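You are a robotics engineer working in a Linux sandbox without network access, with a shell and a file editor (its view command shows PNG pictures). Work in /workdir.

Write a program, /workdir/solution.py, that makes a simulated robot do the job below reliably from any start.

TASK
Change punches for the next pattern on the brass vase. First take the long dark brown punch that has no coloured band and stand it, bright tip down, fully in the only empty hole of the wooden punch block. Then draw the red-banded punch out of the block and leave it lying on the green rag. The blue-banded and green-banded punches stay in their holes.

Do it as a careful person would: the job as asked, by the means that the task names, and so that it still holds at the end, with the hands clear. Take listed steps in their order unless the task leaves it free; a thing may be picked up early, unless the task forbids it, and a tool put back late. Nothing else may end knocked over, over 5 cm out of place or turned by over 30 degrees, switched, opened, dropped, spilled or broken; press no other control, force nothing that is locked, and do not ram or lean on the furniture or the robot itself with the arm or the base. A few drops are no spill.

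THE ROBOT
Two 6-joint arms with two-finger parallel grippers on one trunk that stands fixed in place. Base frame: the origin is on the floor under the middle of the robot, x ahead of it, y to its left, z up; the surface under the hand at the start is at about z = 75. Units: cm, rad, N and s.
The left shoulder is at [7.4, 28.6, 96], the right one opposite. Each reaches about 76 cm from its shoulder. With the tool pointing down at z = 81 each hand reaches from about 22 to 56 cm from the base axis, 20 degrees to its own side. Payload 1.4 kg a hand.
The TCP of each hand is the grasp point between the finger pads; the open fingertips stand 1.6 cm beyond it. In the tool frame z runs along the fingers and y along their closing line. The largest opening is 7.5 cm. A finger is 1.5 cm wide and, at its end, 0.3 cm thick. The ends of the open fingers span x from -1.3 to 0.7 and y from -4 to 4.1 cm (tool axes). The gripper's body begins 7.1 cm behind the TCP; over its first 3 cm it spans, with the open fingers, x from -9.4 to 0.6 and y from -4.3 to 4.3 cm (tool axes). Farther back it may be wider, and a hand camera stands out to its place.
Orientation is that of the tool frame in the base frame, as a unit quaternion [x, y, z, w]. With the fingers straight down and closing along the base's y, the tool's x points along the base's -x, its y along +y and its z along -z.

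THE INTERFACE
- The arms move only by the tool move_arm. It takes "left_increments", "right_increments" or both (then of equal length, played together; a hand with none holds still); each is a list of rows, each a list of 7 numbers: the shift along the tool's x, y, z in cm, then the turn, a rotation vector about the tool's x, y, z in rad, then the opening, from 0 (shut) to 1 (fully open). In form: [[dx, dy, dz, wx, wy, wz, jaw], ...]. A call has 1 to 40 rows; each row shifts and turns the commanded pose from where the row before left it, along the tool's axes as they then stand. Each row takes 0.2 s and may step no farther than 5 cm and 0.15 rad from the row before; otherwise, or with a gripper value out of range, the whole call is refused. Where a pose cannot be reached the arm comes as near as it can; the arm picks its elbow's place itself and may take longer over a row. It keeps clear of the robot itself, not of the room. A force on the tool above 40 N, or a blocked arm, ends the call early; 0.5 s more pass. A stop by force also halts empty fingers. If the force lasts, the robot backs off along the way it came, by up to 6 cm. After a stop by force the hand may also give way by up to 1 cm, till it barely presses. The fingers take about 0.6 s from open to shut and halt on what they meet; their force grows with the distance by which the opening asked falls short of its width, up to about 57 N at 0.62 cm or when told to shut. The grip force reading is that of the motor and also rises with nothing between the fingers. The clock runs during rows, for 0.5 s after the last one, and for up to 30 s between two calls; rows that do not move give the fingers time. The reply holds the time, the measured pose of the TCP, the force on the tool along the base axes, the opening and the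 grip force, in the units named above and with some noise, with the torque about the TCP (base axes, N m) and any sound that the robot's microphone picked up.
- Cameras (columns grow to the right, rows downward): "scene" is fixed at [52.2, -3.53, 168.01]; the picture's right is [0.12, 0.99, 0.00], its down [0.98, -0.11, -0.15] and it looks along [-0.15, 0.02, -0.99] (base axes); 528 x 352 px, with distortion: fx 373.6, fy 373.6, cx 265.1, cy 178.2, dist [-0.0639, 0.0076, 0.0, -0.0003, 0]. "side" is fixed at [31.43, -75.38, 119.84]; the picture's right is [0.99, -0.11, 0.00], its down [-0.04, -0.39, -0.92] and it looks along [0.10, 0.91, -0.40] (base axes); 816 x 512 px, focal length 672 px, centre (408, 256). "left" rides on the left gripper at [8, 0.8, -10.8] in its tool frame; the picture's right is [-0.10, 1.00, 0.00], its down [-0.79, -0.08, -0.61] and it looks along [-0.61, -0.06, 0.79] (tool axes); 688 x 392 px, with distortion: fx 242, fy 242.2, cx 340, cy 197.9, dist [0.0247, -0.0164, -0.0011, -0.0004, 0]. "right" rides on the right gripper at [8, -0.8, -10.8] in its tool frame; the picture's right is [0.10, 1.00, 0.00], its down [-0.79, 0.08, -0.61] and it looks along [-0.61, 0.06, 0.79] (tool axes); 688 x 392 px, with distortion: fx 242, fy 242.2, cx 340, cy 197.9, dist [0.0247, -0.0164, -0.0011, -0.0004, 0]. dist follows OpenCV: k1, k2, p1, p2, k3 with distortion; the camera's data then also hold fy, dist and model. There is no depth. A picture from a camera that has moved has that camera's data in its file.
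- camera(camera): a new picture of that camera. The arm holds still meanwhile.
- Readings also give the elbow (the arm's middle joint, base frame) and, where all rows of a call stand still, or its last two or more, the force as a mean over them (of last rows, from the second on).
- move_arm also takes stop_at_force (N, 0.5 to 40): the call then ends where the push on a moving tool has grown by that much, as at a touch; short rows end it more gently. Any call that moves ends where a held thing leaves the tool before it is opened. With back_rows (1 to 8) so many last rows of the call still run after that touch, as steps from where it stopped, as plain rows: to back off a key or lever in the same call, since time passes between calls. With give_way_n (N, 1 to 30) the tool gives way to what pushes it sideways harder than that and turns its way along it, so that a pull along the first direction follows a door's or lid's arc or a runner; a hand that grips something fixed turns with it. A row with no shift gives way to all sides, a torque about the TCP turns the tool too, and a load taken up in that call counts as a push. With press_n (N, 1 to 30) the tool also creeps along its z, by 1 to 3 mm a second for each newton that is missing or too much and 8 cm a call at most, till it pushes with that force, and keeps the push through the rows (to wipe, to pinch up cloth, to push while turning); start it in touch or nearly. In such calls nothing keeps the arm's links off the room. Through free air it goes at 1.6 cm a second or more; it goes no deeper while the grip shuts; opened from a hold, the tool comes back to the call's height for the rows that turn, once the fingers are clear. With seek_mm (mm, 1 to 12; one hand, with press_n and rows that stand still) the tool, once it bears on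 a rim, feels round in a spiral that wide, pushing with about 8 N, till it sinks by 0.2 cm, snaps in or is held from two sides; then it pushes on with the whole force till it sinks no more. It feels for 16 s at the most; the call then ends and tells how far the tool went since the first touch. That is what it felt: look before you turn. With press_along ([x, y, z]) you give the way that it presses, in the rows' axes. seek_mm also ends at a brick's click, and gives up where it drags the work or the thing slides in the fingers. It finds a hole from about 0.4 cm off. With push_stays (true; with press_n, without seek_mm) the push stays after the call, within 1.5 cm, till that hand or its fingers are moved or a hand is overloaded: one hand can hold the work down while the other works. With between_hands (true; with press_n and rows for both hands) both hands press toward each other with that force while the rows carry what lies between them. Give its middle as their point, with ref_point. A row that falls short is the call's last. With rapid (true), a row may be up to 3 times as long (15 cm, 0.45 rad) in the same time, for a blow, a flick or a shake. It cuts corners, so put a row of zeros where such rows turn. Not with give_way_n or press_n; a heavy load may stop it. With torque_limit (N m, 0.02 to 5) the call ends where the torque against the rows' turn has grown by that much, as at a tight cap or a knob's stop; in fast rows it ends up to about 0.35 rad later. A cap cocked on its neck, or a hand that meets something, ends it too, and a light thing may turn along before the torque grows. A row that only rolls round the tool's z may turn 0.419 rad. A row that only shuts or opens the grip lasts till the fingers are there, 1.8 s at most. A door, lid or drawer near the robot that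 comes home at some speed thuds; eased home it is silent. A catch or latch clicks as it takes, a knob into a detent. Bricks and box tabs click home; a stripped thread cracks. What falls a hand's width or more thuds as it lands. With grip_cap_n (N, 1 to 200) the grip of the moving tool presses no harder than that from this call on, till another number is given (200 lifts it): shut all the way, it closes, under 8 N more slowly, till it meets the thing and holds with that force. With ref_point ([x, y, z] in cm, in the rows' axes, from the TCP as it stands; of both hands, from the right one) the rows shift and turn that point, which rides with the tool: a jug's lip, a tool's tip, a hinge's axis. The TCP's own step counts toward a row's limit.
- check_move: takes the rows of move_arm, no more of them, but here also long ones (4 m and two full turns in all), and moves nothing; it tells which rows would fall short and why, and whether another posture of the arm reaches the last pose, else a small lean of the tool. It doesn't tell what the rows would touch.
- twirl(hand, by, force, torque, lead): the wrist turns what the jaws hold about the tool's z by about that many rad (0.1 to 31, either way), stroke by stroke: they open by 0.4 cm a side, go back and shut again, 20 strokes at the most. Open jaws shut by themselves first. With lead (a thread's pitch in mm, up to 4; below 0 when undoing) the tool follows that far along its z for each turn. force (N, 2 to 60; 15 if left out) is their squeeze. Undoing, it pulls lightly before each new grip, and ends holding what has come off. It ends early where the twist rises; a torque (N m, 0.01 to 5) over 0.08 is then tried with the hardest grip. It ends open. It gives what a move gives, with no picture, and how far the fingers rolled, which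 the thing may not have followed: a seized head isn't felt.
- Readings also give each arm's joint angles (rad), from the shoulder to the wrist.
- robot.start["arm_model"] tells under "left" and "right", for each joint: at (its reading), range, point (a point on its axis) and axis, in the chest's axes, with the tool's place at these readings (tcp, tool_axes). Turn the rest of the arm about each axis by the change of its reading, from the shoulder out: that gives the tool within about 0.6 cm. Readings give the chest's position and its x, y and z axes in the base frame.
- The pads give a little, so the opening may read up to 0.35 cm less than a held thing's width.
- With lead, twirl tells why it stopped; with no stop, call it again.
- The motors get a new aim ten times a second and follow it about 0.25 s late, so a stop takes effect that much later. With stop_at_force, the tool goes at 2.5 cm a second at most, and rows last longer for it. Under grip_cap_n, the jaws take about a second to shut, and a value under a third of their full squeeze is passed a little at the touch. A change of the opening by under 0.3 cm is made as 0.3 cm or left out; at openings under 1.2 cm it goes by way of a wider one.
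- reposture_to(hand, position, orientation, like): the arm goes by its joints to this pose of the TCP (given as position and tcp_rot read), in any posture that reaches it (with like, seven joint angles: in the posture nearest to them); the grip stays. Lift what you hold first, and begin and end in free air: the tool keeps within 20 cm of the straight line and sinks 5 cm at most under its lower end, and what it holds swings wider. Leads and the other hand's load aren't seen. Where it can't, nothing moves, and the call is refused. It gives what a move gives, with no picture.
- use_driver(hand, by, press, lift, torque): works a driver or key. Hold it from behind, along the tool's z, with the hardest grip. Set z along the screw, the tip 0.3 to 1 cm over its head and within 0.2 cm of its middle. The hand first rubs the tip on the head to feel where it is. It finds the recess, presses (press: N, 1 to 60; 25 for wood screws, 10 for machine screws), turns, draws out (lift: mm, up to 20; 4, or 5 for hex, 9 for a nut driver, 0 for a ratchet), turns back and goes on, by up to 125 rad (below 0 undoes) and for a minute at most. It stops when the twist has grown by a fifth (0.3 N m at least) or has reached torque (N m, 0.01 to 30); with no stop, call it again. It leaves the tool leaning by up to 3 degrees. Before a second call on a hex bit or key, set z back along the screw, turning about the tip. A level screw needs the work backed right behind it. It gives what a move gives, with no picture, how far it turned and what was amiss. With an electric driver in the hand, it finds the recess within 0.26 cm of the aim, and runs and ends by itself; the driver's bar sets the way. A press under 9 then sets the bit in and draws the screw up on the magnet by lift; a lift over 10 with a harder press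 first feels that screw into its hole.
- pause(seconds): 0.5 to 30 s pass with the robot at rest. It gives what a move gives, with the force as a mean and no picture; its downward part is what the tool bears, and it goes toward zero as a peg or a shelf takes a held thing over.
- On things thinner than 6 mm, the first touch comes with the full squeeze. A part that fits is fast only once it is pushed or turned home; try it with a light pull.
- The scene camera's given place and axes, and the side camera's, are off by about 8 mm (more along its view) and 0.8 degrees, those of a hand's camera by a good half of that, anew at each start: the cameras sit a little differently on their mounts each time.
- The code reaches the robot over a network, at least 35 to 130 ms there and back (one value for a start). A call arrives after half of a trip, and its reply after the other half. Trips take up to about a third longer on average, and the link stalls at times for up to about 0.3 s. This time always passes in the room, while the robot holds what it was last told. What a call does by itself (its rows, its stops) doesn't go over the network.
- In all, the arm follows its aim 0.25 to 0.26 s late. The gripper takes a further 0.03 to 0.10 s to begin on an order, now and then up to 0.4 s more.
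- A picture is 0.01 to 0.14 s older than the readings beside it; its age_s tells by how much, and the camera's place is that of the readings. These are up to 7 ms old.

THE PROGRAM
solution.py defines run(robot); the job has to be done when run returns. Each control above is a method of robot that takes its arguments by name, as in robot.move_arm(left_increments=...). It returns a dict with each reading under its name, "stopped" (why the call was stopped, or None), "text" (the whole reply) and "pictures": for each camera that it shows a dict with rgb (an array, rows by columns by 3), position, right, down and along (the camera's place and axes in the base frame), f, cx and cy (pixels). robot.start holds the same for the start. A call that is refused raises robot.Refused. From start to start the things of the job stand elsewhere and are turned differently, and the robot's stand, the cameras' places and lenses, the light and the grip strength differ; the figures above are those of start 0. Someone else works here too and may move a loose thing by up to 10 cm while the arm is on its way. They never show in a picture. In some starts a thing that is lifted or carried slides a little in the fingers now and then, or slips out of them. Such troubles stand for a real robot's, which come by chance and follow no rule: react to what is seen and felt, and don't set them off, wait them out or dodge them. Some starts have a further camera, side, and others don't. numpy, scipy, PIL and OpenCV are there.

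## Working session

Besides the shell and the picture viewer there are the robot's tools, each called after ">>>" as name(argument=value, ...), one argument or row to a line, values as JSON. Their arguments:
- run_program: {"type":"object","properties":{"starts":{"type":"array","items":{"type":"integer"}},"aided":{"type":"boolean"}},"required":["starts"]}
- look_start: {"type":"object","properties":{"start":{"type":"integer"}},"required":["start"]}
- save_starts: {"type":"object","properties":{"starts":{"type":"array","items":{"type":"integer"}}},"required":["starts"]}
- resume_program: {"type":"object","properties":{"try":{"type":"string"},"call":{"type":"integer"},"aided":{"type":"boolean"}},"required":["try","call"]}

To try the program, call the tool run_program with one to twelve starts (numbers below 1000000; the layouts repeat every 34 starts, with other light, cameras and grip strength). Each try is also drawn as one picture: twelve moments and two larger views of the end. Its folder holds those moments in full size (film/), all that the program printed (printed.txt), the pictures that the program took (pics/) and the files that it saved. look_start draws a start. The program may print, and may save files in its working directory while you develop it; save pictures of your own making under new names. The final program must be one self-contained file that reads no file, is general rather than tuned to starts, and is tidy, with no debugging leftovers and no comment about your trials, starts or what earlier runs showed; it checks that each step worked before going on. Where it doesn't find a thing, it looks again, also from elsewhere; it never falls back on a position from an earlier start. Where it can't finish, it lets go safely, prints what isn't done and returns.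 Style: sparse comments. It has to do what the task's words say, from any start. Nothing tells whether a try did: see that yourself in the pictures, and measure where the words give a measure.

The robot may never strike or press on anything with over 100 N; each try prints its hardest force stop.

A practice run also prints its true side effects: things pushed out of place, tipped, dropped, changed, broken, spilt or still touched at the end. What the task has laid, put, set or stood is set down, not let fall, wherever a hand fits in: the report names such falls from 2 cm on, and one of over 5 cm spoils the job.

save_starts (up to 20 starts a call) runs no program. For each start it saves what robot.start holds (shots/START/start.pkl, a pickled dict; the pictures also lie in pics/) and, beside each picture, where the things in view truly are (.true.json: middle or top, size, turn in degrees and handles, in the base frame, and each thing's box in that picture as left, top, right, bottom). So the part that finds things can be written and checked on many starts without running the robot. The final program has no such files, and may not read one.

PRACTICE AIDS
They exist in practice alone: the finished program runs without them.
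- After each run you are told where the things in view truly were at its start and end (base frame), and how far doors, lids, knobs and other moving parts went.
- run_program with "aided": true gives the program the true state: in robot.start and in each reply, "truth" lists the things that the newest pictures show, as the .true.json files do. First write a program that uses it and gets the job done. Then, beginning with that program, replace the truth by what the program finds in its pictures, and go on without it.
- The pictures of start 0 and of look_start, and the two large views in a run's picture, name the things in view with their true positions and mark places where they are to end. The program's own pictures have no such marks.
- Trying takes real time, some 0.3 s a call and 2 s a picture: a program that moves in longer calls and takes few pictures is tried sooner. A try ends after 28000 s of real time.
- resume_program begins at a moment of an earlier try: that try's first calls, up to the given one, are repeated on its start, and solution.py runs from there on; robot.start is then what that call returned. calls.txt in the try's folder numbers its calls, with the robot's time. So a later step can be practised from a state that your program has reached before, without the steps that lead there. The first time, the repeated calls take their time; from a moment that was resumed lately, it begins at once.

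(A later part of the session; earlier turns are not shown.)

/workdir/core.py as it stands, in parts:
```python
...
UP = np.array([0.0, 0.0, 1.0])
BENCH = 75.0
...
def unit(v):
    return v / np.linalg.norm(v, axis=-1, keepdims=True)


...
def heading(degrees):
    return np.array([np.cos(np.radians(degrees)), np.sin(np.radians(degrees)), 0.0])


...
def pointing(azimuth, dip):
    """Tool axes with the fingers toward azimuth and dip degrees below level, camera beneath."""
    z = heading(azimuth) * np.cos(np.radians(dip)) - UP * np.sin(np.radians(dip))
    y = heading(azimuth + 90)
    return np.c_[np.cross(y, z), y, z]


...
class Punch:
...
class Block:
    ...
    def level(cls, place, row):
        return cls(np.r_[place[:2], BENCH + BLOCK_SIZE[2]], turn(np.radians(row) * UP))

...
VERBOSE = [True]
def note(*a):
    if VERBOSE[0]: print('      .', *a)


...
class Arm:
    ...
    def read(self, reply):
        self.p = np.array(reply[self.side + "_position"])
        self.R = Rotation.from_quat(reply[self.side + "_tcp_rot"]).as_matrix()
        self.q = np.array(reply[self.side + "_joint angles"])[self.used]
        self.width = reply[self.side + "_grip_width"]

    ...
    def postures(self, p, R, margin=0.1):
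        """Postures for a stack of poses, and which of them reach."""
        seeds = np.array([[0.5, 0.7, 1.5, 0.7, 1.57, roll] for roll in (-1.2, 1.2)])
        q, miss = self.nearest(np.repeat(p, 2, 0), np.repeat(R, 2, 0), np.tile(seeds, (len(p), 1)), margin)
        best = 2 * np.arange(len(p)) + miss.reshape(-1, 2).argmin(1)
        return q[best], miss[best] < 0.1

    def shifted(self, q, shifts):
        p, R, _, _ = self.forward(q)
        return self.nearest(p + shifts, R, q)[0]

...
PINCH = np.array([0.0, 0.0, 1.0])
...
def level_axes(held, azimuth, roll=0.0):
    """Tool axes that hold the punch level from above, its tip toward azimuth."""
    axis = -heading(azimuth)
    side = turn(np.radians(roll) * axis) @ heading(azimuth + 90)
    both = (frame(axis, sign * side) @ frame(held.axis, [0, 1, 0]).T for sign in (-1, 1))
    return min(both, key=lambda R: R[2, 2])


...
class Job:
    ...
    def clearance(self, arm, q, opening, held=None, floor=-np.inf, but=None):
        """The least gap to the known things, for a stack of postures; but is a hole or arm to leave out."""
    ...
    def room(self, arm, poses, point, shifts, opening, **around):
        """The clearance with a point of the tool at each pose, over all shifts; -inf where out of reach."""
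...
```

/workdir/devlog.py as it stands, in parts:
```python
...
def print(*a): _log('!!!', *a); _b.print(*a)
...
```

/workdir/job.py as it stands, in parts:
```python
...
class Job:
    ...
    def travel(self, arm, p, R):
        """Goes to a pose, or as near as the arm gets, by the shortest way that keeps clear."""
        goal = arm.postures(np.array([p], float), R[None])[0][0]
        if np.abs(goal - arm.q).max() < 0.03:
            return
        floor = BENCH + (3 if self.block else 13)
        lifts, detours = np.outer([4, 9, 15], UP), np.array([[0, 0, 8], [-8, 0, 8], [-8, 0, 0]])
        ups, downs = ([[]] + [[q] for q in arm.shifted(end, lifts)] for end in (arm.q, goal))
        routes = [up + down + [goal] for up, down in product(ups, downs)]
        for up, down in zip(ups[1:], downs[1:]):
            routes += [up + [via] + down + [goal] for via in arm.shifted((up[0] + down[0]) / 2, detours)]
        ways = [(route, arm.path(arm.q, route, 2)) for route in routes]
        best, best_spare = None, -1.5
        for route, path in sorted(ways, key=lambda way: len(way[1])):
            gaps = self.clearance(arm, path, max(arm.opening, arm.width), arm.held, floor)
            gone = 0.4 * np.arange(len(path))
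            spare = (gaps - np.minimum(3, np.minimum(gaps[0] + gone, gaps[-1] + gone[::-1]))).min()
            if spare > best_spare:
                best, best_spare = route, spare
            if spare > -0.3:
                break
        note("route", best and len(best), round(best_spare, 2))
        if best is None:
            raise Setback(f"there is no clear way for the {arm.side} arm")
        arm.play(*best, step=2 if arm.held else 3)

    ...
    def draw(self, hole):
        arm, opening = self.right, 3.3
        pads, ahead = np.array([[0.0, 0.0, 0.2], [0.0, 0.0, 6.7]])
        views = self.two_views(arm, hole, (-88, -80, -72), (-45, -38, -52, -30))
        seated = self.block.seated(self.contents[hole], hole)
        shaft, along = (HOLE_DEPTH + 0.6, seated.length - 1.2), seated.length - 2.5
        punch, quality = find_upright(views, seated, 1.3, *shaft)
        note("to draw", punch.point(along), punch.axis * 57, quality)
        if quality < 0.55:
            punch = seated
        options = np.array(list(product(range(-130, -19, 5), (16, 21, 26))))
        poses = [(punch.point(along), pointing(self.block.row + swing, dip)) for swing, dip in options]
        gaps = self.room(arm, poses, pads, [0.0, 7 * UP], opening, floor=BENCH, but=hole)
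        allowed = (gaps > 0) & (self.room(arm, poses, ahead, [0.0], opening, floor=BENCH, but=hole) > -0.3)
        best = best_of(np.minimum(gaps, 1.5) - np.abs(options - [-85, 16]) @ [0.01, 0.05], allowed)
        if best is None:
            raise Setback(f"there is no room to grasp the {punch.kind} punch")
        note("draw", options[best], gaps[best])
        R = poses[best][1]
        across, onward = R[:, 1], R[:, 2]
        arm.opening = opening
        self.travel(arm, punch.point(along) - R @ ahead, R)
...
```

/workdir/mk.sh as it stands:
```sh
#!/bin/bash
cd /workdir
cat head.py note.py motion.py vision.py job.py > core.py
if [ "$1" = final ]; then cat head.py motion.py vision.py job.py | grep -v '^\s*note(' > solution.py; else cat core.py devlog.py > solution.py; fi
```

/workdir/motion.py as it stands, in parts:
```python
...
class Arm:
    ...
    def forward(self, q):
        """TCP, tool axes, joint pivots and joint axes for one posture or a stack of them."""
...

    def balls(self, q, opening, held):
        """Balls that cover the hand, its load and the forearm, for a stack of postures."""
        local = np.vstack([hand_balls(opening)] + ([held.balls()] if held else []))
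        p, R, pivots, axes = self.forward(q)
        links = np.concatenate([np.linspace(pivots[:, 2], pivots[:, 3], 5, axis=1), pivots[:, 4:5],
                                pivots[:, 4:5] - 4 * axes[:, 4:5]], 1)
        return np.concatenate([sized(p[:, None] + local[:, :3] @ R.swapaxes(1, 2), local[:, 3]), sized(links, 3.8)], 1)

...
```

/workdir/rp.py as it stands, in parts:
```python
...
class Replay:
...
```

>>> run_program(
  starts=[50,52,47,46,51],
  aided=true,
)

```text
start 50: the program ran to its end; ended at 193 s after 117 calls; force stops 0; side effects: none; picture: runs/016_start50/film.png
truly, at the start (base frame, cm): dark chasing punch middle [28.4, -14.9, 75.6], turned 146.0 degrees; fourth punch block hole top [40.0, 0.2, 76.2], turned -90.0 degrees; red-banded punch middle [39.6, 13.3, 81.9], turned 45.0 degrees; green rag middle [56.6, -15.9, 76.0], its own corners [[62.9, -8.8, 75.2], [65.2, -13.6, 75.9], [54.0, -28.7, 75.4], [59.6, -16.1, 77.3]], 52% lying open; blue-banded punch middle [40.0, 8.9, 81.9], turned 88.0 degrees; green-banded punch middle [40.0, 4.7, 81.9], turned 147.0 degrees; wooden punch block middle [40.0, 7.0, 77.7], turned -90.0 degrees; brown felt dauber middle [54.0, 15.0, 77.1], turned -90.0 degrees; wooden-handled scriber middle [44.6, 28.2, 75.6], turned -87.0 degrees; dark steel dish middle [66.2, -2.4, 76.1], turned -90.0 degrees
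truly, at the end (base frame, cm): dark chasing punch middle [39.7, -0.5, 82.3], turned 72.0 degrees; fourth punch block hole top [40.0, 0.1, 76.2], turned -90.0 degrees; red-banded punch middle [57.1, -16.5, 75.8], turned 80.0 degrees; green rag middle [56.7, -15.9, 75.6], its own corners [[62.8, -8.3, 75.2], [65.4, -13.4, 75.1], [53.6, -28.8, 75.4], [58.9, -16.1, 76.8]], 55% lying open; plain brass bowl middle [40.0, 57.0, 78.0], turned -90.0 degrees; wooden-handled scriber middle [44.6, 28.2, 75.6], turned -87.0 degrees; blue-banded punch middle [40.0, 8.8, 81.9], turned 89.0 degrees; green-banded punch middle [40.0, 4.6, 81.9], turned 152.0 degrees; wooden punch block middle [40.0, 6.9, 77.7], turned -90.0 degrees
Setback: there is no clear way for the right arm.
Setback: the punch slipped out of the fingers.
The punches are changed.

start 52: the program ran to its end; ended at 209 s after 132 calls; force stops 0; side effects: none; picture: runs/016_start52/film.png
truly, at the start (base frame, cm): dark chasing punch middle [35.8, -21.1, 75.6], turned 36.0 degrees; fourth punch block hole top [40.0, -4.8, 76.2], turned -90.0 degrees; red-banded punch middle [39.6, 8.3, 81.9], turned 45.0 degrees; green rag middle [56.6, -20.9, 76.0], its own corners [[62.9, -13.8, 75.2], [65.2, -18.6, 75.9], [54.0, -33.7, 75.4], [59.6, -21.1, 77.3]], 52% lying open; blue-banded punch middle [40.0, 3.9, 81.9], turned 88.0 degrees; green-banded punch middle [40.0, -0.3, 81.9], turned 147.0 degrees; wooden punch block middle [40.0, 2.0, 77.7], turned -90.0 degrees; brown felt dauber middle [54.0, 10.0, 77.1], turned -90.0 degrees; wooden-handled scriber middle [44.6, 23.2, 75.6], turned -87.0 degrees
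truly, at the end (base frame, cm): dark chasing punch middle [39.8, -5.4, 82.3], turned 72.0 degrees; fourth punch block hole top [40.0, -4.8, 76.2], turned -90.0 degrees; red-banded punch middle [34.2, -20.2, 75.6], turned 117.0 degrees; green rag middle [56.6, -20.9, 76.0], its own corners [[62.9, -13.8, 75.2], [65.2, -18.6, 75.9], [54.0, -33.7, 75.4], [59.6, -21.1, 77.3]], 52% lying open; plain brass bowl middle [40.0, 52.0, 78.0], turned -90.0 degrees; wooden-handled scriber middle [44.6, 23.2, 75.6], turned -87.0 degrees; blue-banded punch middle [39.9, 3.9, 81.9], turned 89.0 degrees
Setback: the punch slipped out of the fingers.
Setback: there is no clear way for the right arm.
Setback: there is no clear way for the right arm.
Setback: there is no clear way for the right arm.
Setback: there is no clear way for the right arm.
Setback: there is no clear way for the right arm.
Not done: the red-banded punch does not lie on the rag.

start 47: the program ran to its end; ended at 228 s after 143 calls; force stops 0; side effects: none; picture: runs/016_start47/film.png
truly, at the start (base frame, cm): dark chasing punch middle [50.4, -9.1, 75.6], turned -62.0 degrees; fourth punch block hole top [45.0, 0.2, 76.2], turned -90.0 degrees; red-banded punch middle [44.6, 13.3, 81.9], turned 45.0 degrees; green rag middle [61.6, -15.9, 76.0], its own corners [[67.9, -8.8, 75.2], [70.2, -13.6, 75.9], [59.0, -28.7, 75.4], [64.6, -16.1, 77.3]], 52% lying open; blue-banded punch middle [45.0, 8.9, 81.9], turned 88.0 degrees; green-banded punch middle [45.0, 4.7, 81.9], turned 147.0 degrees; wooden punch block middle [45.0, 7.0, 77.7], turned -90.0 degrees; brown felt dauber middle [59.0, 15.0, 77.1], turned -90.0 degrees; wooden-handled scriber middle [49.6, 28.2, 75.6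], turned -87.0 degrees
truly, at the end (base frame, cm): dark chasing punch middle [44.7, -0.3, 82.3], turned 64.0 degrees; fourth punch block hole top [45.1, 0.3, 76.2], turned -92.0 degrees; red-banded punch middle [61.0, -17.8, 75.8], turned 61.0 degrees; green rag middle [61.9, -15.6, 75.7], its own corners [[67.5, -7.4, 75.2], [71.1, -13.6, 75.1], [58.9, -28.8, 75.3], [64.2, -15.0, 76.5]], 58% lying open; plain brass bowl middle [45.0, 57.0, 78.0], turned -90.0 degrees; wooden-handled scriber middle [49.6, 28.2, 75.6], turned -87.0 degrees; blue-banded punch middle [45.3, 8.9, 81.9], turned 88.0 degrees
Setback: the punch slipped out of the fingers.
The punches are changed.

start 46: the program ran to its end; ended at 313 s after 186 calls; force stops 0; side effects: none; picture: runs/016_start46/film.png
truly, at the start (base frame, cm): dark chasing punch middle [44.0, -7.5, 75.6], turned 42.0 degrees; fourth punch block hole top [45.0, 5.2, 76.2], turned -90.0 degrees; red-banded punch middle [44.6, 18.3, 81.9], turned 45.0 degrees; green rag middle [61.6, -10.9, 76.0], its own corners [[67.9, -3.8, 75.2], [70.2, -8.6, 75.9], [59.0, -23.7, 75.4], [64.6, -11.1, 77.3]], 52% lying open; blue-banded punch middle [45.0, 13.9, 81.9], turned 88.0 degrees; green-banded punch middle [45.0, 9.7, 81.9], turned 147.0 degrees; wooden punch block middle [45.0, 12.0, 77.7], turned -90.0 degrees; brown felt dauber middle [59.0, 20.0, 77.1], turned -90.0 degrees; wooden-handled scriber middle [49.6, 33.2, 75.6], turned -87.0 degrees
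truly, at the end (base frame, cm): dark chasing punch middle [45.0, 4.5, 82.3], turned 82.0 degrees; fourth punch block hole top [45.0, 5.2, 76.2], turned -90.0 degrees; red-banded punch middle [61.2, -11.9, 75.8], turned -88.0 degrees; green rag middle [61.5, -11.2, 75.4], its own corners [[66.8, -2.2, 75.2], [72.6, -12.0, 75.1], [57.5, -24.3, 75.4], [64.5, -11.0, 75.9]], 64% lying open; wooden-handled scriber middle [49.6, 33.2, 75.6], turned -87.0 degrees; plain brass bowl middle [45.0, 62.0, 78.0], turned -90.0 degrees; blue-banded punch middle [44.9, 13.8, 81.9], turned 88.0 degrees; green-banded punch middle [44.9, 9.7, 81.9], turned 154.0 degrees; wooden punch block middle [44.9, 11.9, 77.7], turned -90.0 degrees
Setback: the punch slipped out of the fingers.
Setback: the punch is no longer where it was.
The punches are changed.

start 51: the program ran to its end; ended at 225 s after 142 calls; force stops 0; side effects: none; picture: runs/016_start51/film.png
truly, at the start (base frame, cm): dark chasing punch middle [50.4, -9.2, 75.6], turned 8.0 degrees; fourth punch block hole top [50.0, 0.2, 76.2], turned -90.0 degrees; red-banded punch middle [49.6, 13.3, 81.9], turned 45.0 degrees; green rag middle [66.6, -15.9, 76.0], its own corners [[72.9, -8.8, 75.2], [75.2, -13.6, 75.9], [64.0, -28.7, 75.4], [69.6, -16.1, 77.3]], 52% lying open; blue-banded punch middle [50.0, 8.9, 81.9], turned 88.0 degrees; green-banded punch middle [50.0, 4.7, 81.9], turned 147.0 degrees; wooden punch block middle [50.0, 7.0, 77.7], turned -90.0 degrees; wooden-handled scriber middle [54.6, 28.2, 75.6], turned -87.0 degrees; brown felt dauber middle [64.0, 15.0, 77.1], turned -90.0 degrees
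truly, at the end (base frame, cm): dark chasing punch middle [49.9, -0.4, 82.3], turned 75.0 degrees; fourth punch block hole top [50.0, 0.2, 76.2], turned -90.0 degrees; red-banded punch middle [67.6, -19.6, 75.7], turned 66.0 degrees; green rag middle [66.8, -15.9, 75.9], its own corners [[72.8, -8.3, 75.2], [75.3, -13.5, 76.4], [64.2, -28.5, 75.4], [69.7, -15.8, 75.2]], 53% lying open; plain brass bowl middle [50.0, 57.0, 78.0], turned -90.0 degrees; wooden-handled scriber middle [54.6, 28.2, 75.6], turned -87.0 degrees; blue-banded punch middle [49.9, 8.9, 81.9], turned 89.0 degrees
Setback: the punch slipped out of the fingers.
The punches are changed.
```

```bash
cd /workdir; grep -n -B9 -A7 -m1 'no clear way' runs/016_start50/trace.txt | cut -c1-200; echo; sed -n '/FAULT/,$p' runs/016_start52/trace.txt | grep -v -e '\. hole'  -e '\. block 0' -e 'scene block' -e 'sees block' -e '\. head' -e 'see_block' -e sink -e '\. bar' -e '\. fits'| cut -c1-180 | head -50; for s in 47 46 51; do grep -h -e '\. grasp' -e 'lay aside' -e 'low look' runs/016_start$s/trace.txt | tail -n +9 | cut -c1-100; echo; done
```

```text
106-      . block 0.87
107-      . right sees block [39.27  8.13 80.5 ] 91.90 raw [39.45  8.84 80.62] tilt [ 0.22 -1.61]
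108-      . route 1 1.60
109-   #53 r play2<travel<watch<see_block n=7 t=86.7 [32.16, 7.94, 91.55] F[2.0, 6.9, 0.3] w=5.5
110-   #54 camera right watch<see_block<two_views dark[39.8, -0.4, 82.3] 74 104 red-[39.6, 13.3, 81.9] 45 95 wood[40.0, 7.0, 77.7] -90 0
111-      . block 0.86
112-      . to draw [38.7  14.23 85.19] [-3.68 -4.74 56.68] 0.94
113-      . draw [-105   16] 0.71
114-      . route None -1.50
115:!!! Setback: there is no clear way for the right arm.
116-      . route 4 1.49
117-   #55 r play2<travel<park<take_overview n=27 t=93.5 [26.09, -45.08, 99.98] F[3.4, -2.3, 2.9] w=3.29
118-   #56 camera scene take_overview<locate_block<survey dark[39.8, -0.4, 82.3] 74 104 red-[39.6, 13.3, 81.9] 45 95 wood[40.0, 7.0, 77.7] -90 0
119-      . block 0.98
120-      . scene block [39.38  7.72 81.06] 89.72
121-      . route 1 0.17
122-   #57 r play2<travel<watch<see_block n=25 t=99.4 [29.34, 6.81, 91.91] F[0.6, 2.8, 1.5] w=5.5

!!! FAULT put_red [-5.0, 16.0, 40.0, -10.0]
      . route 2 -0.07
   #100 r play2<travel<lay2 n=13 t=149.0 [34.28, 18.17, 85.48] F[-0.3, 0.7, 2.2] w=1.02
   #101 r  n=3 t=150.4 [34.29, 18.18, 85.65] F[-0.6, 0.4, 1.2] w=3.02
   #102 r  n=1 t=151.4 [34.34, 18.28, 85.9] F[-0.1, -0.5, 1.9] w=0.0
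   #103 r play2<lay2 n=1 t=152.2 [34.34, 18.28, 85.9] F[0.6, 0.8, 2.3] w=0.0
!!! Setback: the punch slipped out of the fingers.
      . route 4 0.00
   #104 r play2<travel<park<take_overview n=33 t=159.4 [26.0, -44.98, 100.04] F[4.8, -2.7, 3.5] w=0.0
   #105 camera scene take_overview<locate_block<survey dark[39.8, -5.4, 82.3] 72 104 red-[33.8, 12.9, 75.6] 78 180
      . route 1 0.54
      . located [33.91 13.51 75.6 ] 77.12
      . rag around 0.00 1.00 [-0.03 -0.02  0.01]
      . grasp right Grasp(flip=0, lean=-12, along=7, opening=3.8) -0.08
      . route 1 0.00
   #108 r play2<travel<hover<pick n=12 t=168.8 [33.08, 10.65, 85.38] F[1.8, 3.1, 1.0] w=3.77
   #109 camera right hover<pick<pick2 dark[39.8, -5.4, 82.3] 72 104 red-[33.8, 12.9, 75.6] 78 180 wood[40.0, 2.0, 77.7] -90 0
      . close look [33.98 14.2  75.6 ] 80.71
      . grasp right Grasp(flip=0, lean=-12, along=5.5, opening=3.8) 0.91
   #110 r play2<nudge<servo<pick n=7 t=171.1 [33.94, 14.15, 79.56] F[-5.3, -8.4, 0.3] w=3.77
   #111 camera right pick<pick2<fetch dark[39.8, -5.4, 82.3] 72 104 red-[33.8, 12.9, 75.6] 78 180 wood[40.0, 2.0, 77.7] -90 0
      . low look [33.7  15.01 75.5 ] 81.13 0.96
   #112 r play2<nudge<servo<pick n=2 t=172.3 [33.81, 15.16, 78.61] F[-5.7, -9.3, 0.7] w=3.77
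   #118 r play2<set_opening<grip<pick n=1 t=178.1 [33.96, 15.29, 77.76] F[-4.9, -6.8, 0.1] w=1.02
   #119 r play2<relax<grip<pick n=1 t=178.9 [33.89, 15.24, 77.75] F[-8.0, -12.7, -0.1] w=1.02
   #120 r play2<nudge<pick<pick2 n=3 t=180.1 [32.81, 13.6, 78.72] F[1.4, 0.7, -0.2] w=1.02
      . lay on rag ((3.0, [56.0, -22.0, 76.5], 80), 0) 12.75
      . route None -1.50
!!! Setback: there is no clear way for the right arm.
      . lay on rag ((3.0, [56.0, -22.0, 76.5], 80), 0) 12.75
      . route None -1.50
!!! Setback: there is no clear way for the right arm.
      . lay on rag ((3.0, [56.0, -22.0, 76.5], 80), 0) 12.75
      . route None -1.50
!!! Setback: there is no clear way for the right arm.
      . lay on rag ((3.0, [56.0, -22.0, 76.5], 80), 0) 12.75
      . route None -1.50
!!! Setback: there is no clear way for the right arm.
      . lay on rag ((3.0, [56.0, -22.0, 76.5], 80), 0) 12.75
      . route None -1.50
!!! Setback: there is no clear way for the right arm.
      . lay aside [ 33.85 -18.72  75.6 ] 120.00 5.57
      . route 4 -0.53
   #121 r play2<travel<set_down<lay_aside n=31 t=192.8 [33.8, -18.25, 83.89] F[0.8, -0.2, 0.9] w=1.02
   #122 r play2<nudge<servo<set_down n=5 t=194.4 [33.36, -18.61, 79.1] F[0.5, 1.7, 1.1] w=1.02
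   #130 r play2<set_opening<release<set_down n=1 t=202.3 [33.74, -18.41, 77.16] F[1.3, -0.1, 0.3] w=2.92
   #131 r play2<nudge<release<set_down n=7 t=204.3 [34.13, -19.72, 82.48] F[-0.8, 0.4, -1.8] w=2.92
      . route 1 0.00
   #132 r play2<travel<park<works n=19 t=208.8 [25.98, -44.66, 99.78] F[1.0, 1.0, -3.2] w=2.92
!!! Not done: the red-banded punch does not lie on the rag.
      . grasp right Grasp(flip=0, lean=-24, along=10, opening=3.8) -0.34
      . low look [40.39 17.23 75.68] 61.67 0.98

      . grasp left Grasp(flip=180, lean=0, along=7, opening=3.8) 2.50
      . low look [41.72 28.2  75.44] -115.00 0.94
      . lay aside [38.17 -1.76 75.6 ] 120.00 5.00
      . grasp right Grasp(flip=180, lean=0, along=7, opening=3.8) 2.50
      . grasp right Grasp(flip=0, lean=0, along=7, opening=3.8) 2.50
      . low look [39.55 -1.74 75.72] -69.73 0.48
      . grasp right Grasp(flip=180, lean=0, along=7, opening=3.8) 2.50
      . grasp right Grasp(flip=180, lean=0, along=7, opening=3.8) 2.50
      . low look [39.39 -0.66 75.53] 115.63 1.00

      . grasp right Grasp(flip=0, lean=-24, along=10, opening=3.8) 2.50
      . low look [40.5  20.9  75.67] 44.41 0.81
```

```bash
cd /workdir; ./mk.sh; cat > t13.py <<'E'
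from rp import *
core.VERBOSE[0]=True
def state(run,upto,top,row,contents):
    R=Replay(run); J=R.J
    for n,k,r,_ in R.L[:upto]:
        if n=='move_arm': J.left.read(r); J.right.read(r)
    J.right.aim=J.right.q.copy(); J.block=Block.level(np.array(top),row); J.contents=contents
    return J
def profile(J,A,p,Rm):
    goal=A.postures(np.array([p]),Rm[None])[0][0]; print('q',A.q,'goal',goal)
    for lift in (0,4,9,15):
        route=[A.shifted(A.q,lift*UP[None])[0],A.shifted(goal,lift*UP[None])[0],goal]
        path=A.path(A.q,route,2); print(lift,J.clearance(A,path,max(A.opening,A.width),A.held,78).round(1)[::2])
if __name__=='__main__':
    J=state('016_start52',120,[39.8,2.2,80.5],90,['dark','green','blue','empty']); A=J.right; A.opening=0
    ax=unit(-heading(81)@A.R*[1,0,1]); A.held=Punch('red',PINCH-5.5*ax,ax)
    Rm=level_axes(A.held,80); profile(J,A,np.array([56,-22,83.5])-Rm@A.held.middle,Rm)
    J=state('016_start50',54,[39.27,8.13,80.5],90,['dark','green','blue','red']); A=J.right; A.opening=3.3
    sw=np.arange(-110,-49,5); place=np.array([38.7,14.23,85.19])
    for dip in (16,21,26):
        poses=[(place,pointing(90+s,dip)) for s in sw]
        print(dip,J.room(A,poses,np.array([0,0,.2]),[0.0,7*UP],3.3,floor=BENCH,but=3),'\n  ',J.room(A,poses,np.array([0,0,6.7]),[0.0],3.3,floor=BENCH,but=3))
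    Rm=pointing(-15,16); profile(J,A,place-Rm@[0,0,6.7],Rm)
E
python3 t13.py
```

```text
q [ 1.03  1.26  0.58  1.18  1.49 -0.39] goal [ 0.2   1.12  0.65  1.34  1.44 -1.19]
0 [-1.  -0.8 -1.5 -2.4 -1.9  0.2  1.4  1.9  2.3  2.8  3.2  3.7  4.1]
4 [-1.  -0.8 -0.3 -1.5 -1.8 -0.9  0.9  2.2  2.6  3.1  3.6  4.1  4.2]
9 [-1.  -1.1 -0.5 -0.1 -1.7 -1.7 -1.3  0.1  2.   2.4  2.8  3.3  3.7  4.1]
15 [-1.  -0.8  0.1  0.4 -1.4 -1.5 -1.1  0.2  2.   2.3  2.6  3.   3.3  4.1]
16 [ -inf  0.71  0.81  0.83  0.82  0.77  0.69  0.57  0.39  0.19  0.01 -0.24 -0.54] 
   [ -inf -0.29 -0.68 -0.92 -1.   -0.92 -0.68 -0.29  0.26  0.95  1.79  2.55  2.21]
21 [ -inf  0.72  0.82  0.82  0.78  0.75  0.63  0.53  0.34  0.17 -0.03 -0.31 -0.57] 
   [ -inf -0.46 -0.85 -1.09 -1.17 -1.09 -0.85 -0.46  0.09  0.79  1.64  2.4   2.06]
26 [ -inf  0.73  0.81  0.77  0.75  0.68  0.59  0.46  0.31  0.16 -0.09 -0.33 -0.54] 
   [ -inf -0.47 -0.86 -1.1  -1.18 -1.1  -0.86 -0.47  0.08  0.78  1.63  2.27  1.94]
q [1.01 0.3  1.87 0.25 1.73 0.17] goal [1.33 1.2  0.7  1.31 2.86 1.65]
0 [ 4.5  4.2  3.9  3.9  2.2  0.4 -0.9 -0.7 -0.4 -0.3]
4 [ 4.5  6.2  6.9  6.3  6.   5.7  4.4  2.3  0.3 -0.7 -0.4 -0.3]
9 [ 4.5  6.8 10.  11.   9.8  8.8  8.   6.7  4.3  1.5 -0.6 -0.6 -0.3]
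15 [ 4.5  6.8 10.1 13.7 17.1 15.1 13.1 11.3  9.2  7.   3.4  0.  -0.7 -0.3]
```

```bash
cd /workdir; python3 - <<'E'
s=open('/workdir/job.py').read()
old=s[s.index("        floor = BENCH + (3 if self.block else 13)"):s.index('        note("route"')]
new='''        floor = BENCH + (3 if self.block else 13)
        ups, downs = ([[]] + [[q] for q in arm.raised(end)] for end in (arm.q, goal))
        routes = [up + down + [goal] for up, down in product(ups, downs)]
        detours = np.array([[0, 0, 8], [-8, 0, 8], [-8, 0, 0]])
        for up, down in zip(ups[1:], downs[1:]):
            routes += [up + [via] + down + [goal] for via in arm.shifted((up[0] + down[0]) / 2, detours)]
        ways = [(route, arm.path(arm.q, route, 2)) for route in routes]
        best, best_spare = None, -np.inf
        for route, path in sorted(ways, key=lambda way: len(way[1])):
            gaps = self.clearance(arm, path, max(arm.opening, arm.width), arm.held, floor)
            gone = 0.4 * np.arange(len(path))
            spare = (gaps - np.minimum(3, np.minimum(gaps[0] + gone, gaps[-1] + gone[::-1]))).min()
            if spare > best_spare and gaps.min() > min(gaps[0], gaps[-1], 1.5) - 1:
                best, best_spare = route, spare
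            if spare > -0.3:
                break
'''
s=s.replace(old,new)
s=s.replace("[0.0, 0.0, 6.7]]","[0.0, 0.0, 5.5]]").replace("but=hole) > -0.3)","but=hole) > -0.6)")
open('/workdir/job.py','w').write(s)
s=open('/workdir/motion.py').read()
s=s.replace('''    def balls(self, q, opening, held):''','''    def raised(self, q):
        """Postures above one: straight up, and swung up at the shoulder, which an outstretched arm can too."""
        swung = np.maximum(q - [0, 0.25, 0, 0, 0, 0], self.low + 0.01)
        return np.vstack([self.shifted(q, np.outer([4, 9, 15], UP)), swung])

    def balls(self, q, opening, held):''')
open('/workdir/motion.py','w').write(s)
E
./mk.sh; cat > t14.py <<'E'
from t13 import *
import tp,time
J=state('016_start52',120,[39.8,2.2,80.5],90,['dark','green','blue','empty']); A=J.right; A.opening=0
print(A.low,A.high, A.forward(A.raised(A.q))[0]-A.p, J.left.forward(J.left.raised(J.left.q))[0]-J.left.p)
ax=unit(-heading(81)@A.R*[1,0,1]); A.held=Punch('red',PINCH-5.5*ax,ax)
Rm=level_axes(A.held,80); t0=time.time(); J.travel(A,np.array([56,-22,83.5])-Rm@A.held.middle,Rm); print(time.time()-t0)
for sw in (-15,-5,5,15):
    J=state('016_start50',54,[39.27,8.13,80.5],90,['dark','green','blue','red']); A=J.right; A.opening=3.3
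    place=np.array([38.7,14.23,85.19]); Rm=pointing(sw,16); print(J.room(A,[(place,Rm)],np.array([0,0,5.5]),[0.0],3.3,floor=BENCH,but=3)); J.travel(A,place-Rm@[0,0,5.5],Rm)
E
python3 t14.py; (python3 tp.py 0 1 2 3 4 5 6 7 8 9 > /tmp/a &  python3 tp.py 10 11 12 13 14 15 16 17 18 19 > /tmp/b; wait); cat /tmp/a /tmp/b | grep -v '^     ' | cut -c1-150; cat /tmp/a /tmp/b | grep -o -e 'FAIL.*' -e 'draw \[[^]]*\]' | sort | uniq -c
```

```text
[-2.58 -1.54  0.55 -1.54  0.03 -2.06] [3.02 2.06 3.05 1.54 3.11 2.06] [[-1.94 -3.25  0.86]
 [-3.92 -6.5   1.91]
 [-3.82 -6.34  2.42]
 [ 1.44  2.34 12.66]] [[-0.02 -0.    3.95]
 [ 2.64  1.53  9.31]
 [12.51  7.2  21.39]
 [-1.45 -0.83  5.16]]
      . route 4 0.0
0.24300169944763184
[0.82]
      . route 2 -0.88
[0.23]
      . route 2 -0.73
[0.23]
      . route 2 -0.27
[0.82]
      . route 2 -0.1
0 [38.5, -20.0] -128.0 2s routes []
1 [33.2, -13.0] -27.0 2s routes [(2, -0.71)]
2 [46.1, -12.8] 78.0 2s routes []
3 [37.2, -24.4] -21.0 2s routes []
4 [39.3, -0.9] -42.0 2s routes []
5 [43.3, -11.5] -113.0 2s routes []
6 [43.1, -11.3] 47.0 2s routes []
7 [35.2, -18.2] 78.0 2s routes [(2, -0.55)]
8 [46.0, -25.5] 102.0 1s routes []
9 [31.5, -4.7] 179.0 2s routes [(2, -0.71)]
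10 [37.7, -22.8] -57.0 3s routes []
11 [48.9, -22.4] 147.0 4s routes []
12 [44.0, -7.5] 42.0 4s routes []
13 [50.4, -9.1] -62.0 4s routes []
14 [48.1, -18.0] 114.0 2s routes []
15 [50.4, -8.6] 56.0 3s routes []
16 [28.4, -14.9] 146.0 2s routes [(2, -0.71)]
17 [50.4, -9.2] 8.0 3s routes []
18 [35.8, -21.1] 36.0 3s routes [(2, -0.55)]
19 [42.8, -9.2] -4.0 3s routes []
      3 draw [-90  16]
     17 draw [-95  16]
```

```bash
cd /workdir; ./mk.sh; python3 -c "import solution"
```

```text
(no output)
```

>>> run_program(
  starts=[68,69,71,72,75,77,79,84],
)

```text
start 68: the program ran to its end; ended at 143 s after 88 calls; force stops 0; side effects: none; picture: runs/017_start68/film.png
truly, at the start (base frame, cm): dark chasing punch middle [38.5, -20.0, 75.6], turned -128.0 degrees; fourth punch block hole top [45.0, 0.2, 76.2], turned -90.0 degrees; red-banded punch middle [44.6, 13.3, 81.9], turned 45.0 degrees; green rag middle [61.6, -15.9, 76.0], its own corners [[67.9, -8.8, 75.2], [70.2, -13.6, 75.9], [59.0, -28.7, 75.4], [64.6, -16.1, 77.3]], 52% lying open; blue-banded punch middle [45.0, 8.9, 81.9], turned 88.0 degrees; green-banded punch middle [45.0, 4.7, 81.9], turned 147.0 degrees; wooden punch block middle [45.0, 7.0, 77.7], turned -90.0 degrees; brown felt dauber middle [59.0, 15.0, 77.1], turned -90.0 degrees; wooden-handled scriber middle [49.6, 28.2, 75.6], turned -87.0 degrees
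truly, at the end (base frame, cm): dark chasing punch middle [45.0, -0.4, 82.3], turned 81.0 degrees; fourth punch block hole top [45.0, 0.2, 76.2], turned -89.0 degrees; red-banded punch middle [61.2, -18.6, 75.7], turned 70.0 degrees; green rag middle [61.9, -15.8, 75.8], its own corners [[67.8, -8.3, 75.2], [70.2, -12.7, 75.7], [59.9, -28.7, 75.4], [64.0, -15.4, 76.8]], 54% lying open; plain brass bowl middle [45.0, 57.0, 78.0], turned -90.0 degrees; wooden-handled scriber middle [49.6, 28.2, 75.6], turned -87.0 degrees; blue-banded punch middle [44.9, 8.9, 81.9], turned 89.0 degrees; green-banded punch middle [44.9, 4.7, 81.9], turned 154.0 degrees; wooden punch block middle [44.9, 7.0, 77.7], turned -89.0 degrees
The punches are changed.

start 69: the program ran to its end; ended at 139 s after 86 calls; force stops 0; side effects: none; picture: runs/017_start69/film.png
truly, at the start (base frame, cm): dark chasing punch middle [33.2, -13.0, 75.6], turned -27.0 degrees; fourth punch block hole top [40.0, 0.2, 76.2], turned -90.0 degrees; red-banded punch middle [39.6, 13.3, 81.9], turned 45.0 degrees; green rag middle [56.6, -15.9, 76.0], its own corners [[62.9, -8.8, 75.2], [65.2, -13.6, 75.9], [54.0, -28.7, 75.4], [59.6, -16.1, 77.3]], 52% lying open; blue-banded punch middle [40.0, 8.9, 81.9], turned 88.0 degrees; green-banded punch middle [40.0, 4.7, 81.9], turned 147.0 degrees; wooden punch block middle [40.0, 7.0, 77.7], turned -90.0 degrees; brown felt dauber middle [54.0, 15.0, 77.1], turned -90.0 degrees; wooden-handled scriber middle [44.6, 28.2, 75.6], turned -87.0 degrees; dark steel dish middle [66.2, -2.4, 76.1], turned -90.0 degrees
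truly, at the end (base frame, cm): dark chasing punch middle [39.5, -0.4, 82.2], turned 57.0 degrees; fourth punch block hole top [40.0, 0.2, 76.2], turned -90.0 degrees; red-banded punch middle [57.1, -16.1, 75.8], turned 82.0 degrees; green rag middle [56.6, -15.5, 75.7], its own corners [[63.0, -8.3, 75.2], [65.3, -13.1, 75.1], [53.2, -28.3, 75.4], [58.7, -15.7, 77.0]], 54% lying open; plain brass bowl middle [40.0, 57.0, 78.0], turned -90.0 degrees; wooden-handled scriber middle [44.6, 28.2, 75.6], turned -87.0 degrees; blue-banded punch middle [39.9, 8.9, 81.9], turned 90.0 degrees; green-banded punch middle [40.0, 4.7, 81.9], turned 141.0 degrees; wooden punch block middle [39.9, 7.0, 77.7], turned -90.0 degrees
The punches are changed.

start 71: the program ran to its end; ended at 192 s after 117 calls; force stops 0; side effects: none; picture: runs/017_start71/film.png
truly, at the start (base frame, cm): dark chasing punch middle [37.2, -24.4, 75.6], turned -21.0 degrees; fourth punch block hole top [45.0, 0.2, 76.2], turned -90.0 degrees; red-banded punch middle [44.6, 13.3, 81.9], turned 45.0 degrees; green rag middle [61.6, -15.9, 76.0], its own corners [[67.9, -8.8, 75.2], [70.2, -13.6, 75.9], [59.0, -28.7, 75.4], [64.6, -16.1, 77.3]], 52% lying open; blue-banded punch middle [45.0, 8.9, 81.9], turned 88.0 degrees; green-banded punch middle [45.0, 4.7, 81.9], turned 168.0 degrees; wooden punch block middle [45.0, 7.0, 77.7], turned -90.0 degrees; brown felt dauber middle [59.0, 15.0, 77.1], turned -90.0 degrees; wooden-handled scriber middle [49.6, 28.2, 75.6], turned -87.0 degrees
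truly, at the end (base frame, cm): dark chasing punch middle [44.9, -0.4, 82.3], turned 77.0 degrees; fourth punch block hole top [45.0, 0.3, 76.2], turned -90.0 degrees; red-banded punch middle [61.8, -17.8, 75.8], turned 69.0 degrees; green rag middle [62.0, -15.7, 75.7], its own corners [[68.0, -8.4, 75.3], [70.2, -12.7, 75.1], [59.4, -28.5, 75.3], [64.2, -15.7, 76.6]], 53% lying open; plain brass bowl middle [45.0, 57.0, 78.0], turned -90.0 degrees; wooden-handled scriber middle [49.6, 28.2, 75.6], turned -87.0 degrees; blue-banded punch middle [45.0, 8.9, 81.9], turned 91.0 degrees; green-banded punch middle [45.0, 4.8, 81.9], turned 164.0 degrees; wooden punch block middle [45.0, 7.0, 77.7], turned -90.0 degrees
The punches are changed.

start 72: the program ran to its end; ended at 144 s after 85 calls; force stops 0; side effects: none; picture: runs/017_start72/film.png
truly, at the start (base frame, cm): dark chasing punch middle [39.3, -0.9, 75.6], turned -42.0 degrees; fourth punch block hole top [50.0, 5.2, 76.2], turned -90.0 degrees; red-banded punch middle [49.6, 18.3, 81.9], turned 45.0 degrees; green rag middle [66.6, -10.9, 76.0], its own corners [[72.9, -3.8, 75.2], [75.2, -8.6, 75.9], [64.0, -23.7, 75.4], [69.6, -11.1, 77.3]], 52% lying open; blue-banded punch middle [50.0, 13.9, 81.9], turned 88.0 degrees; green-banded punch middle [50.0, 9.7, 81.9], turned 147.0 degrees; wooden punch block middle [50.0, 12.0, 77.7], turned -90.0 degrees; wooden-handled scriber middle [54.6, 33.2, 75.6], turned -87.0 degrees; brown felt dauber middle [64.0, 20.0, 77.1], turned -90.0 degrees
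truly, at the end (base frame, cm): dark chasing punch middle [49.9, 4.6, 82.3], turned 74.0 degrees; fourth punch block hole top [50.0, 5.2, 76.2], turned -90.0 degrees; red-banded punch middle [67.5, -14.1, 75.7], turned 79.0 degrees; green rag middle [66.9, -10.6, 75.8], its own corners [[73.0, -3.1, 75.2], [75.7, -8.3, 75.1], [64.0, -23.4, 75.3], [69.3, -10.6, 76.5]], 54% lying open; wooden-handled scriber middle [54.6, 33.2, 75.6], turned -87.0 degrees; plain brass bowl middle [50.0, 62.0, 78.0], turned -90.0 degrees; blue-banded punch middle [49.9, 13.9, 81.9], turned 88.0 degrees; green-banded punch middle [50.0, 9.7, 81.9], turned 142.0 degrees; wooden punch block middle [50.0, 12.0, 77.7], turned -90.0 degrees
The punches are changed.

start 75: the program ran to its end; ended at 144 s after 86 calls; force stops 0; side effects: none; picture: runs/017_start75/film.png
truly, at the start (base frame, cm): dark chasing punch middle [35.2, -18.2, 75.6], turned 78.0 degrees; fourth punch block hole top [40.0, -4.8, 76.2], turned -90.0 degrees; red-banded punch middle [39.6, 8.3, 81.9], turned 45.0 degrees; green rag middle [56.6, -20.9, 76.0], its own corners [[62.9, -13.8, 75.2], [65.2, -18.6, 75.9], [54.0, -33.7, 75.4], [59.6, -21.1, 77.3]], 52% lying open; blue-banded punch middle [40.0, 3.9, 81.9], turned 88.0 degrees; green-banded punch middle [40.0, -0.3, 81.9], turned 147.0 degrees; wooden punch block middle [40.0, 2.0, 77.7], turned -90.0 degrees; brown felt dauber middle [54.0, 10.0, 77.1], turned -90.0 degrees; wooden-handled scriber middle [44.6, 23.2, 75.6], turned -87.0 degrees; dark steel dish middle [66.2, -7.4, 76.1], turned -90.0 degrees
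truly, at the end (base frame, cm): dark chasing punch middle [39.9, -5.4, 82.3], turned 77.0 degrees; fourth punch block hole top [40.0, -4.8, 76.2], turned -90.0 degrees; red-banded punch middle [57.6, -21.2, 75.8], turned 79.0 degrees; green rag middle [56.6, -20.6, 75.7], its own corners [[63.1, -13.8, 75.3], [65.0, -18.3, 75.1], [52.7, -33.2, 75.4], [59.1, -20.8, 76.5]], 54% lying open; plain brass bowl middle [40.0, 52.0, 78.0], turned -90.0 degrees; wooden-handled scriber middle [44.6, 23.2, 75.6], turned -87.0 degrees; blue-banded punch middle [39.9, 3.8, 81.9], turned 88.0 degrees
The punches are changed.

start 77: the program ran to its end; ended at 184 s after 117 calls; force stops 0; side effects: none; picture: runs/017_start77/film.png
truly, at the start (base frame, cm): dark chasing punch middle [31.5, -4.7, 75.6], turned 179.0 degrees; fourth punch block hole top [40.0, 0.2, 76.2], turned -90.0 degrees; red-banded punch middle [39.6, 13.3, 81.9], turned 45.0 degrees; green rag middle [56.6, -15.9, 76.0], its own corners [[62.9, -8.8, 75.2], [65.2, -13.6, 75.9], [54.0, -28.7, 75.4], [59.6, -16.1, 77.3]], 52% lying open; blue-banded punch middle [40.0, 8.9, 81.9], turned 88.0 degrees; green-banded punch middle [40.0, 4.7, 81.9], turned 147.0 degrees; wooden punch block middle [40.0, 7.0, 77.7], turned -90.0 degrees; brown felt dauber middle [54.0, 15.0, 77.1], turned -90.0 degrees; wooden-handled scriber middle [44.6, 28.2, 75.6], turned -87.0 degrees; dark steel dish middle [66.2, -2.4, 76.1], turned -90.0 degrees
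truly, at the end (base frame, cm): dark chasing punch middle [39.8, -0.4, 82.3], turned 74.0 degrees; fourth punch block hole top [40.0, 0.3, 76.2], turned -90.0 degrees; red-banded punch middle [56.0, -17.3, 75.8], turned 74.0 degrees; green rag middle [56.9, -15.8, 75.6], its own corners [[63.0, -8.5, 75.2], [65.6, -13.5, 75.1], [53.8, -28.6, 75.4], [59.0, -16.5, 77.0]], 55% lying open; plain brass bowl middle [40.0, 57.0, 78.0], turned -90.0 degrees; wooden-handled scriber middle [44.6, 28.2, 75.6], turned -87.0 degrees; blue-banded punch middle [39.9, 8.9, 81.9], turned 88.0 degrees; green-banded punch middle [40.0, 4.8, 81.9], turned 153.0 degrees; wooden punch block middle [39.9, 7.0, 77.7], turned -90.0 degrees
The punches are changed.

start 79: the program ran to its end; ended at 180 s after 113 calls; force stops 0; side effects: none; picture: runs/017_start79/film.png
truly, at the start (base frame, cm): dark chasing punch middle [48.9, -22.4, 75.6], turned 147.0 degrees; fourth punch block hole top [45.0, -4.8, 76.2], turned -90.0 degrees; red-banded punch middle [44.6, 8.3, 81.9], turned 45.0 degrees; green rag middle [61.6, -20.9, 76.0], its own corners [[67.9, -13.8, 75.2], [70.2, -18.6, 75.9], [59.0, -33.7, 75.4], [64.6, -21.1, 77.3]], 52% lying open; blue-banded punch middle [45.0, 3.9, 81.9], turned 88.0 degrees; green-banded punch middle [45.0, -0.3, 81.9], turned 147.0 degrees; wooden punch block middle [45.0, 2.0, 77.7], turned -90.0 degrees; wooden-handled scriber middle [49.6, 23.2, 75.6], turned -87.0 degrees; brown felt dauber middle [59.0, 10.0, 77.1], turned -90.0 degrees
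truly, at the end (base frame, cm): dark chasing punch middle [44.9, -5.4, 82.3], turned 76.0 degrees; fourth punch block hole top [45.0, -4.8, 76.2], turned -90.0 degrees; red-banded punch middle [62.3, -22.9, 75.8], turned 67.0 degrees; green rag middle [61.6, -20.6, 75.8], its own corners [[68.0, -13.4, 75.2], [69.9, -18.2, 75.9], [58.3, -33.3, 75.4], [64.7, -20.7, 75.4]], 53% lying open; plain brass bowl middle [45.0, 52.0, 78.0], turned -90.0 degrees; wooden-handled scriber middle [49.6, 23.2, 75.6], turned -87.0 degrees
The punches are changed.

start 84: the program ran to its end; ended at 140 s after 86 calls; force stops 0; side effects: none; picture: runs/017_start84/film.png
truly, at the start (base frame, cm): dark chasing punch middle [28.4, -14.9, 75.6], turned 146.0 degrees; fourth punch block hole top [40.0, 0.2, 76.2], turned -90.0 degrees; red-banded punch middle [39.6, 13.3, 81.9], turned 45.0 degrees; green rag middle [56.6, -15.9, 76.0], its own corners [[62.9, -8.8, 75.2], [65.2, -13.6, 75.9], [54.0, -28.7, 75.4], [59.6, -16.1, 77.3]], 52% lying open; green-banded punch middle [40.0, 4.7, 81.9], turned 147.0 degrees; blue-banded punch middle [40.0, 8.9, 81.9], turned 88.0 degrees; wooden punch block middle [40.0, 7.0, 77.7], turned -90.0 degrees; brown felt dauber middle [54.0, 15.0, 77.1], turned -90.0 degrees; wooden-handled scriber middle [44.6, 28.2, 75.6], turned -87.0 degrees
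truly, at the end (base frame, cm): dark chasing punch middle [39.8, -0.4, 82.3], turned 73.0 degrees; fourth punch block hole top [40.0, 0.2, 76.2], turned -90.0 degrees; red-banded punch middle [56.8, -17.5, 75.8], turned 78.0 degrees; green rag middle [56.9, -15.7, 75.7], its own corners [[62.8, -8.4, 75.2], [65.0, -12.5, 75.1], [54.7, -28.7, 75.4], [58.7, -15.6, 77.0]], 54% lying open; plain brass bowl middle [40.0, 57.0, 78.0], turned -90.0 degrees; wooden-handled scriber middle [44.6, 28.2, 75.6], turned -87.0 degrees; blue-banded punch middle [40.0, 8.9, 81.9], turned 88.0 degrees; green-banded punch middle [40.0, 4.7, 81.9], turned 161.0 degrees; wooden punch block middle [40.0, 7.0, 77.7], turned -90.0 degrees; brown felt dauber middle [54.0, 15.0, 77.1], turned -90.0 degrees
The punches are changed.
```

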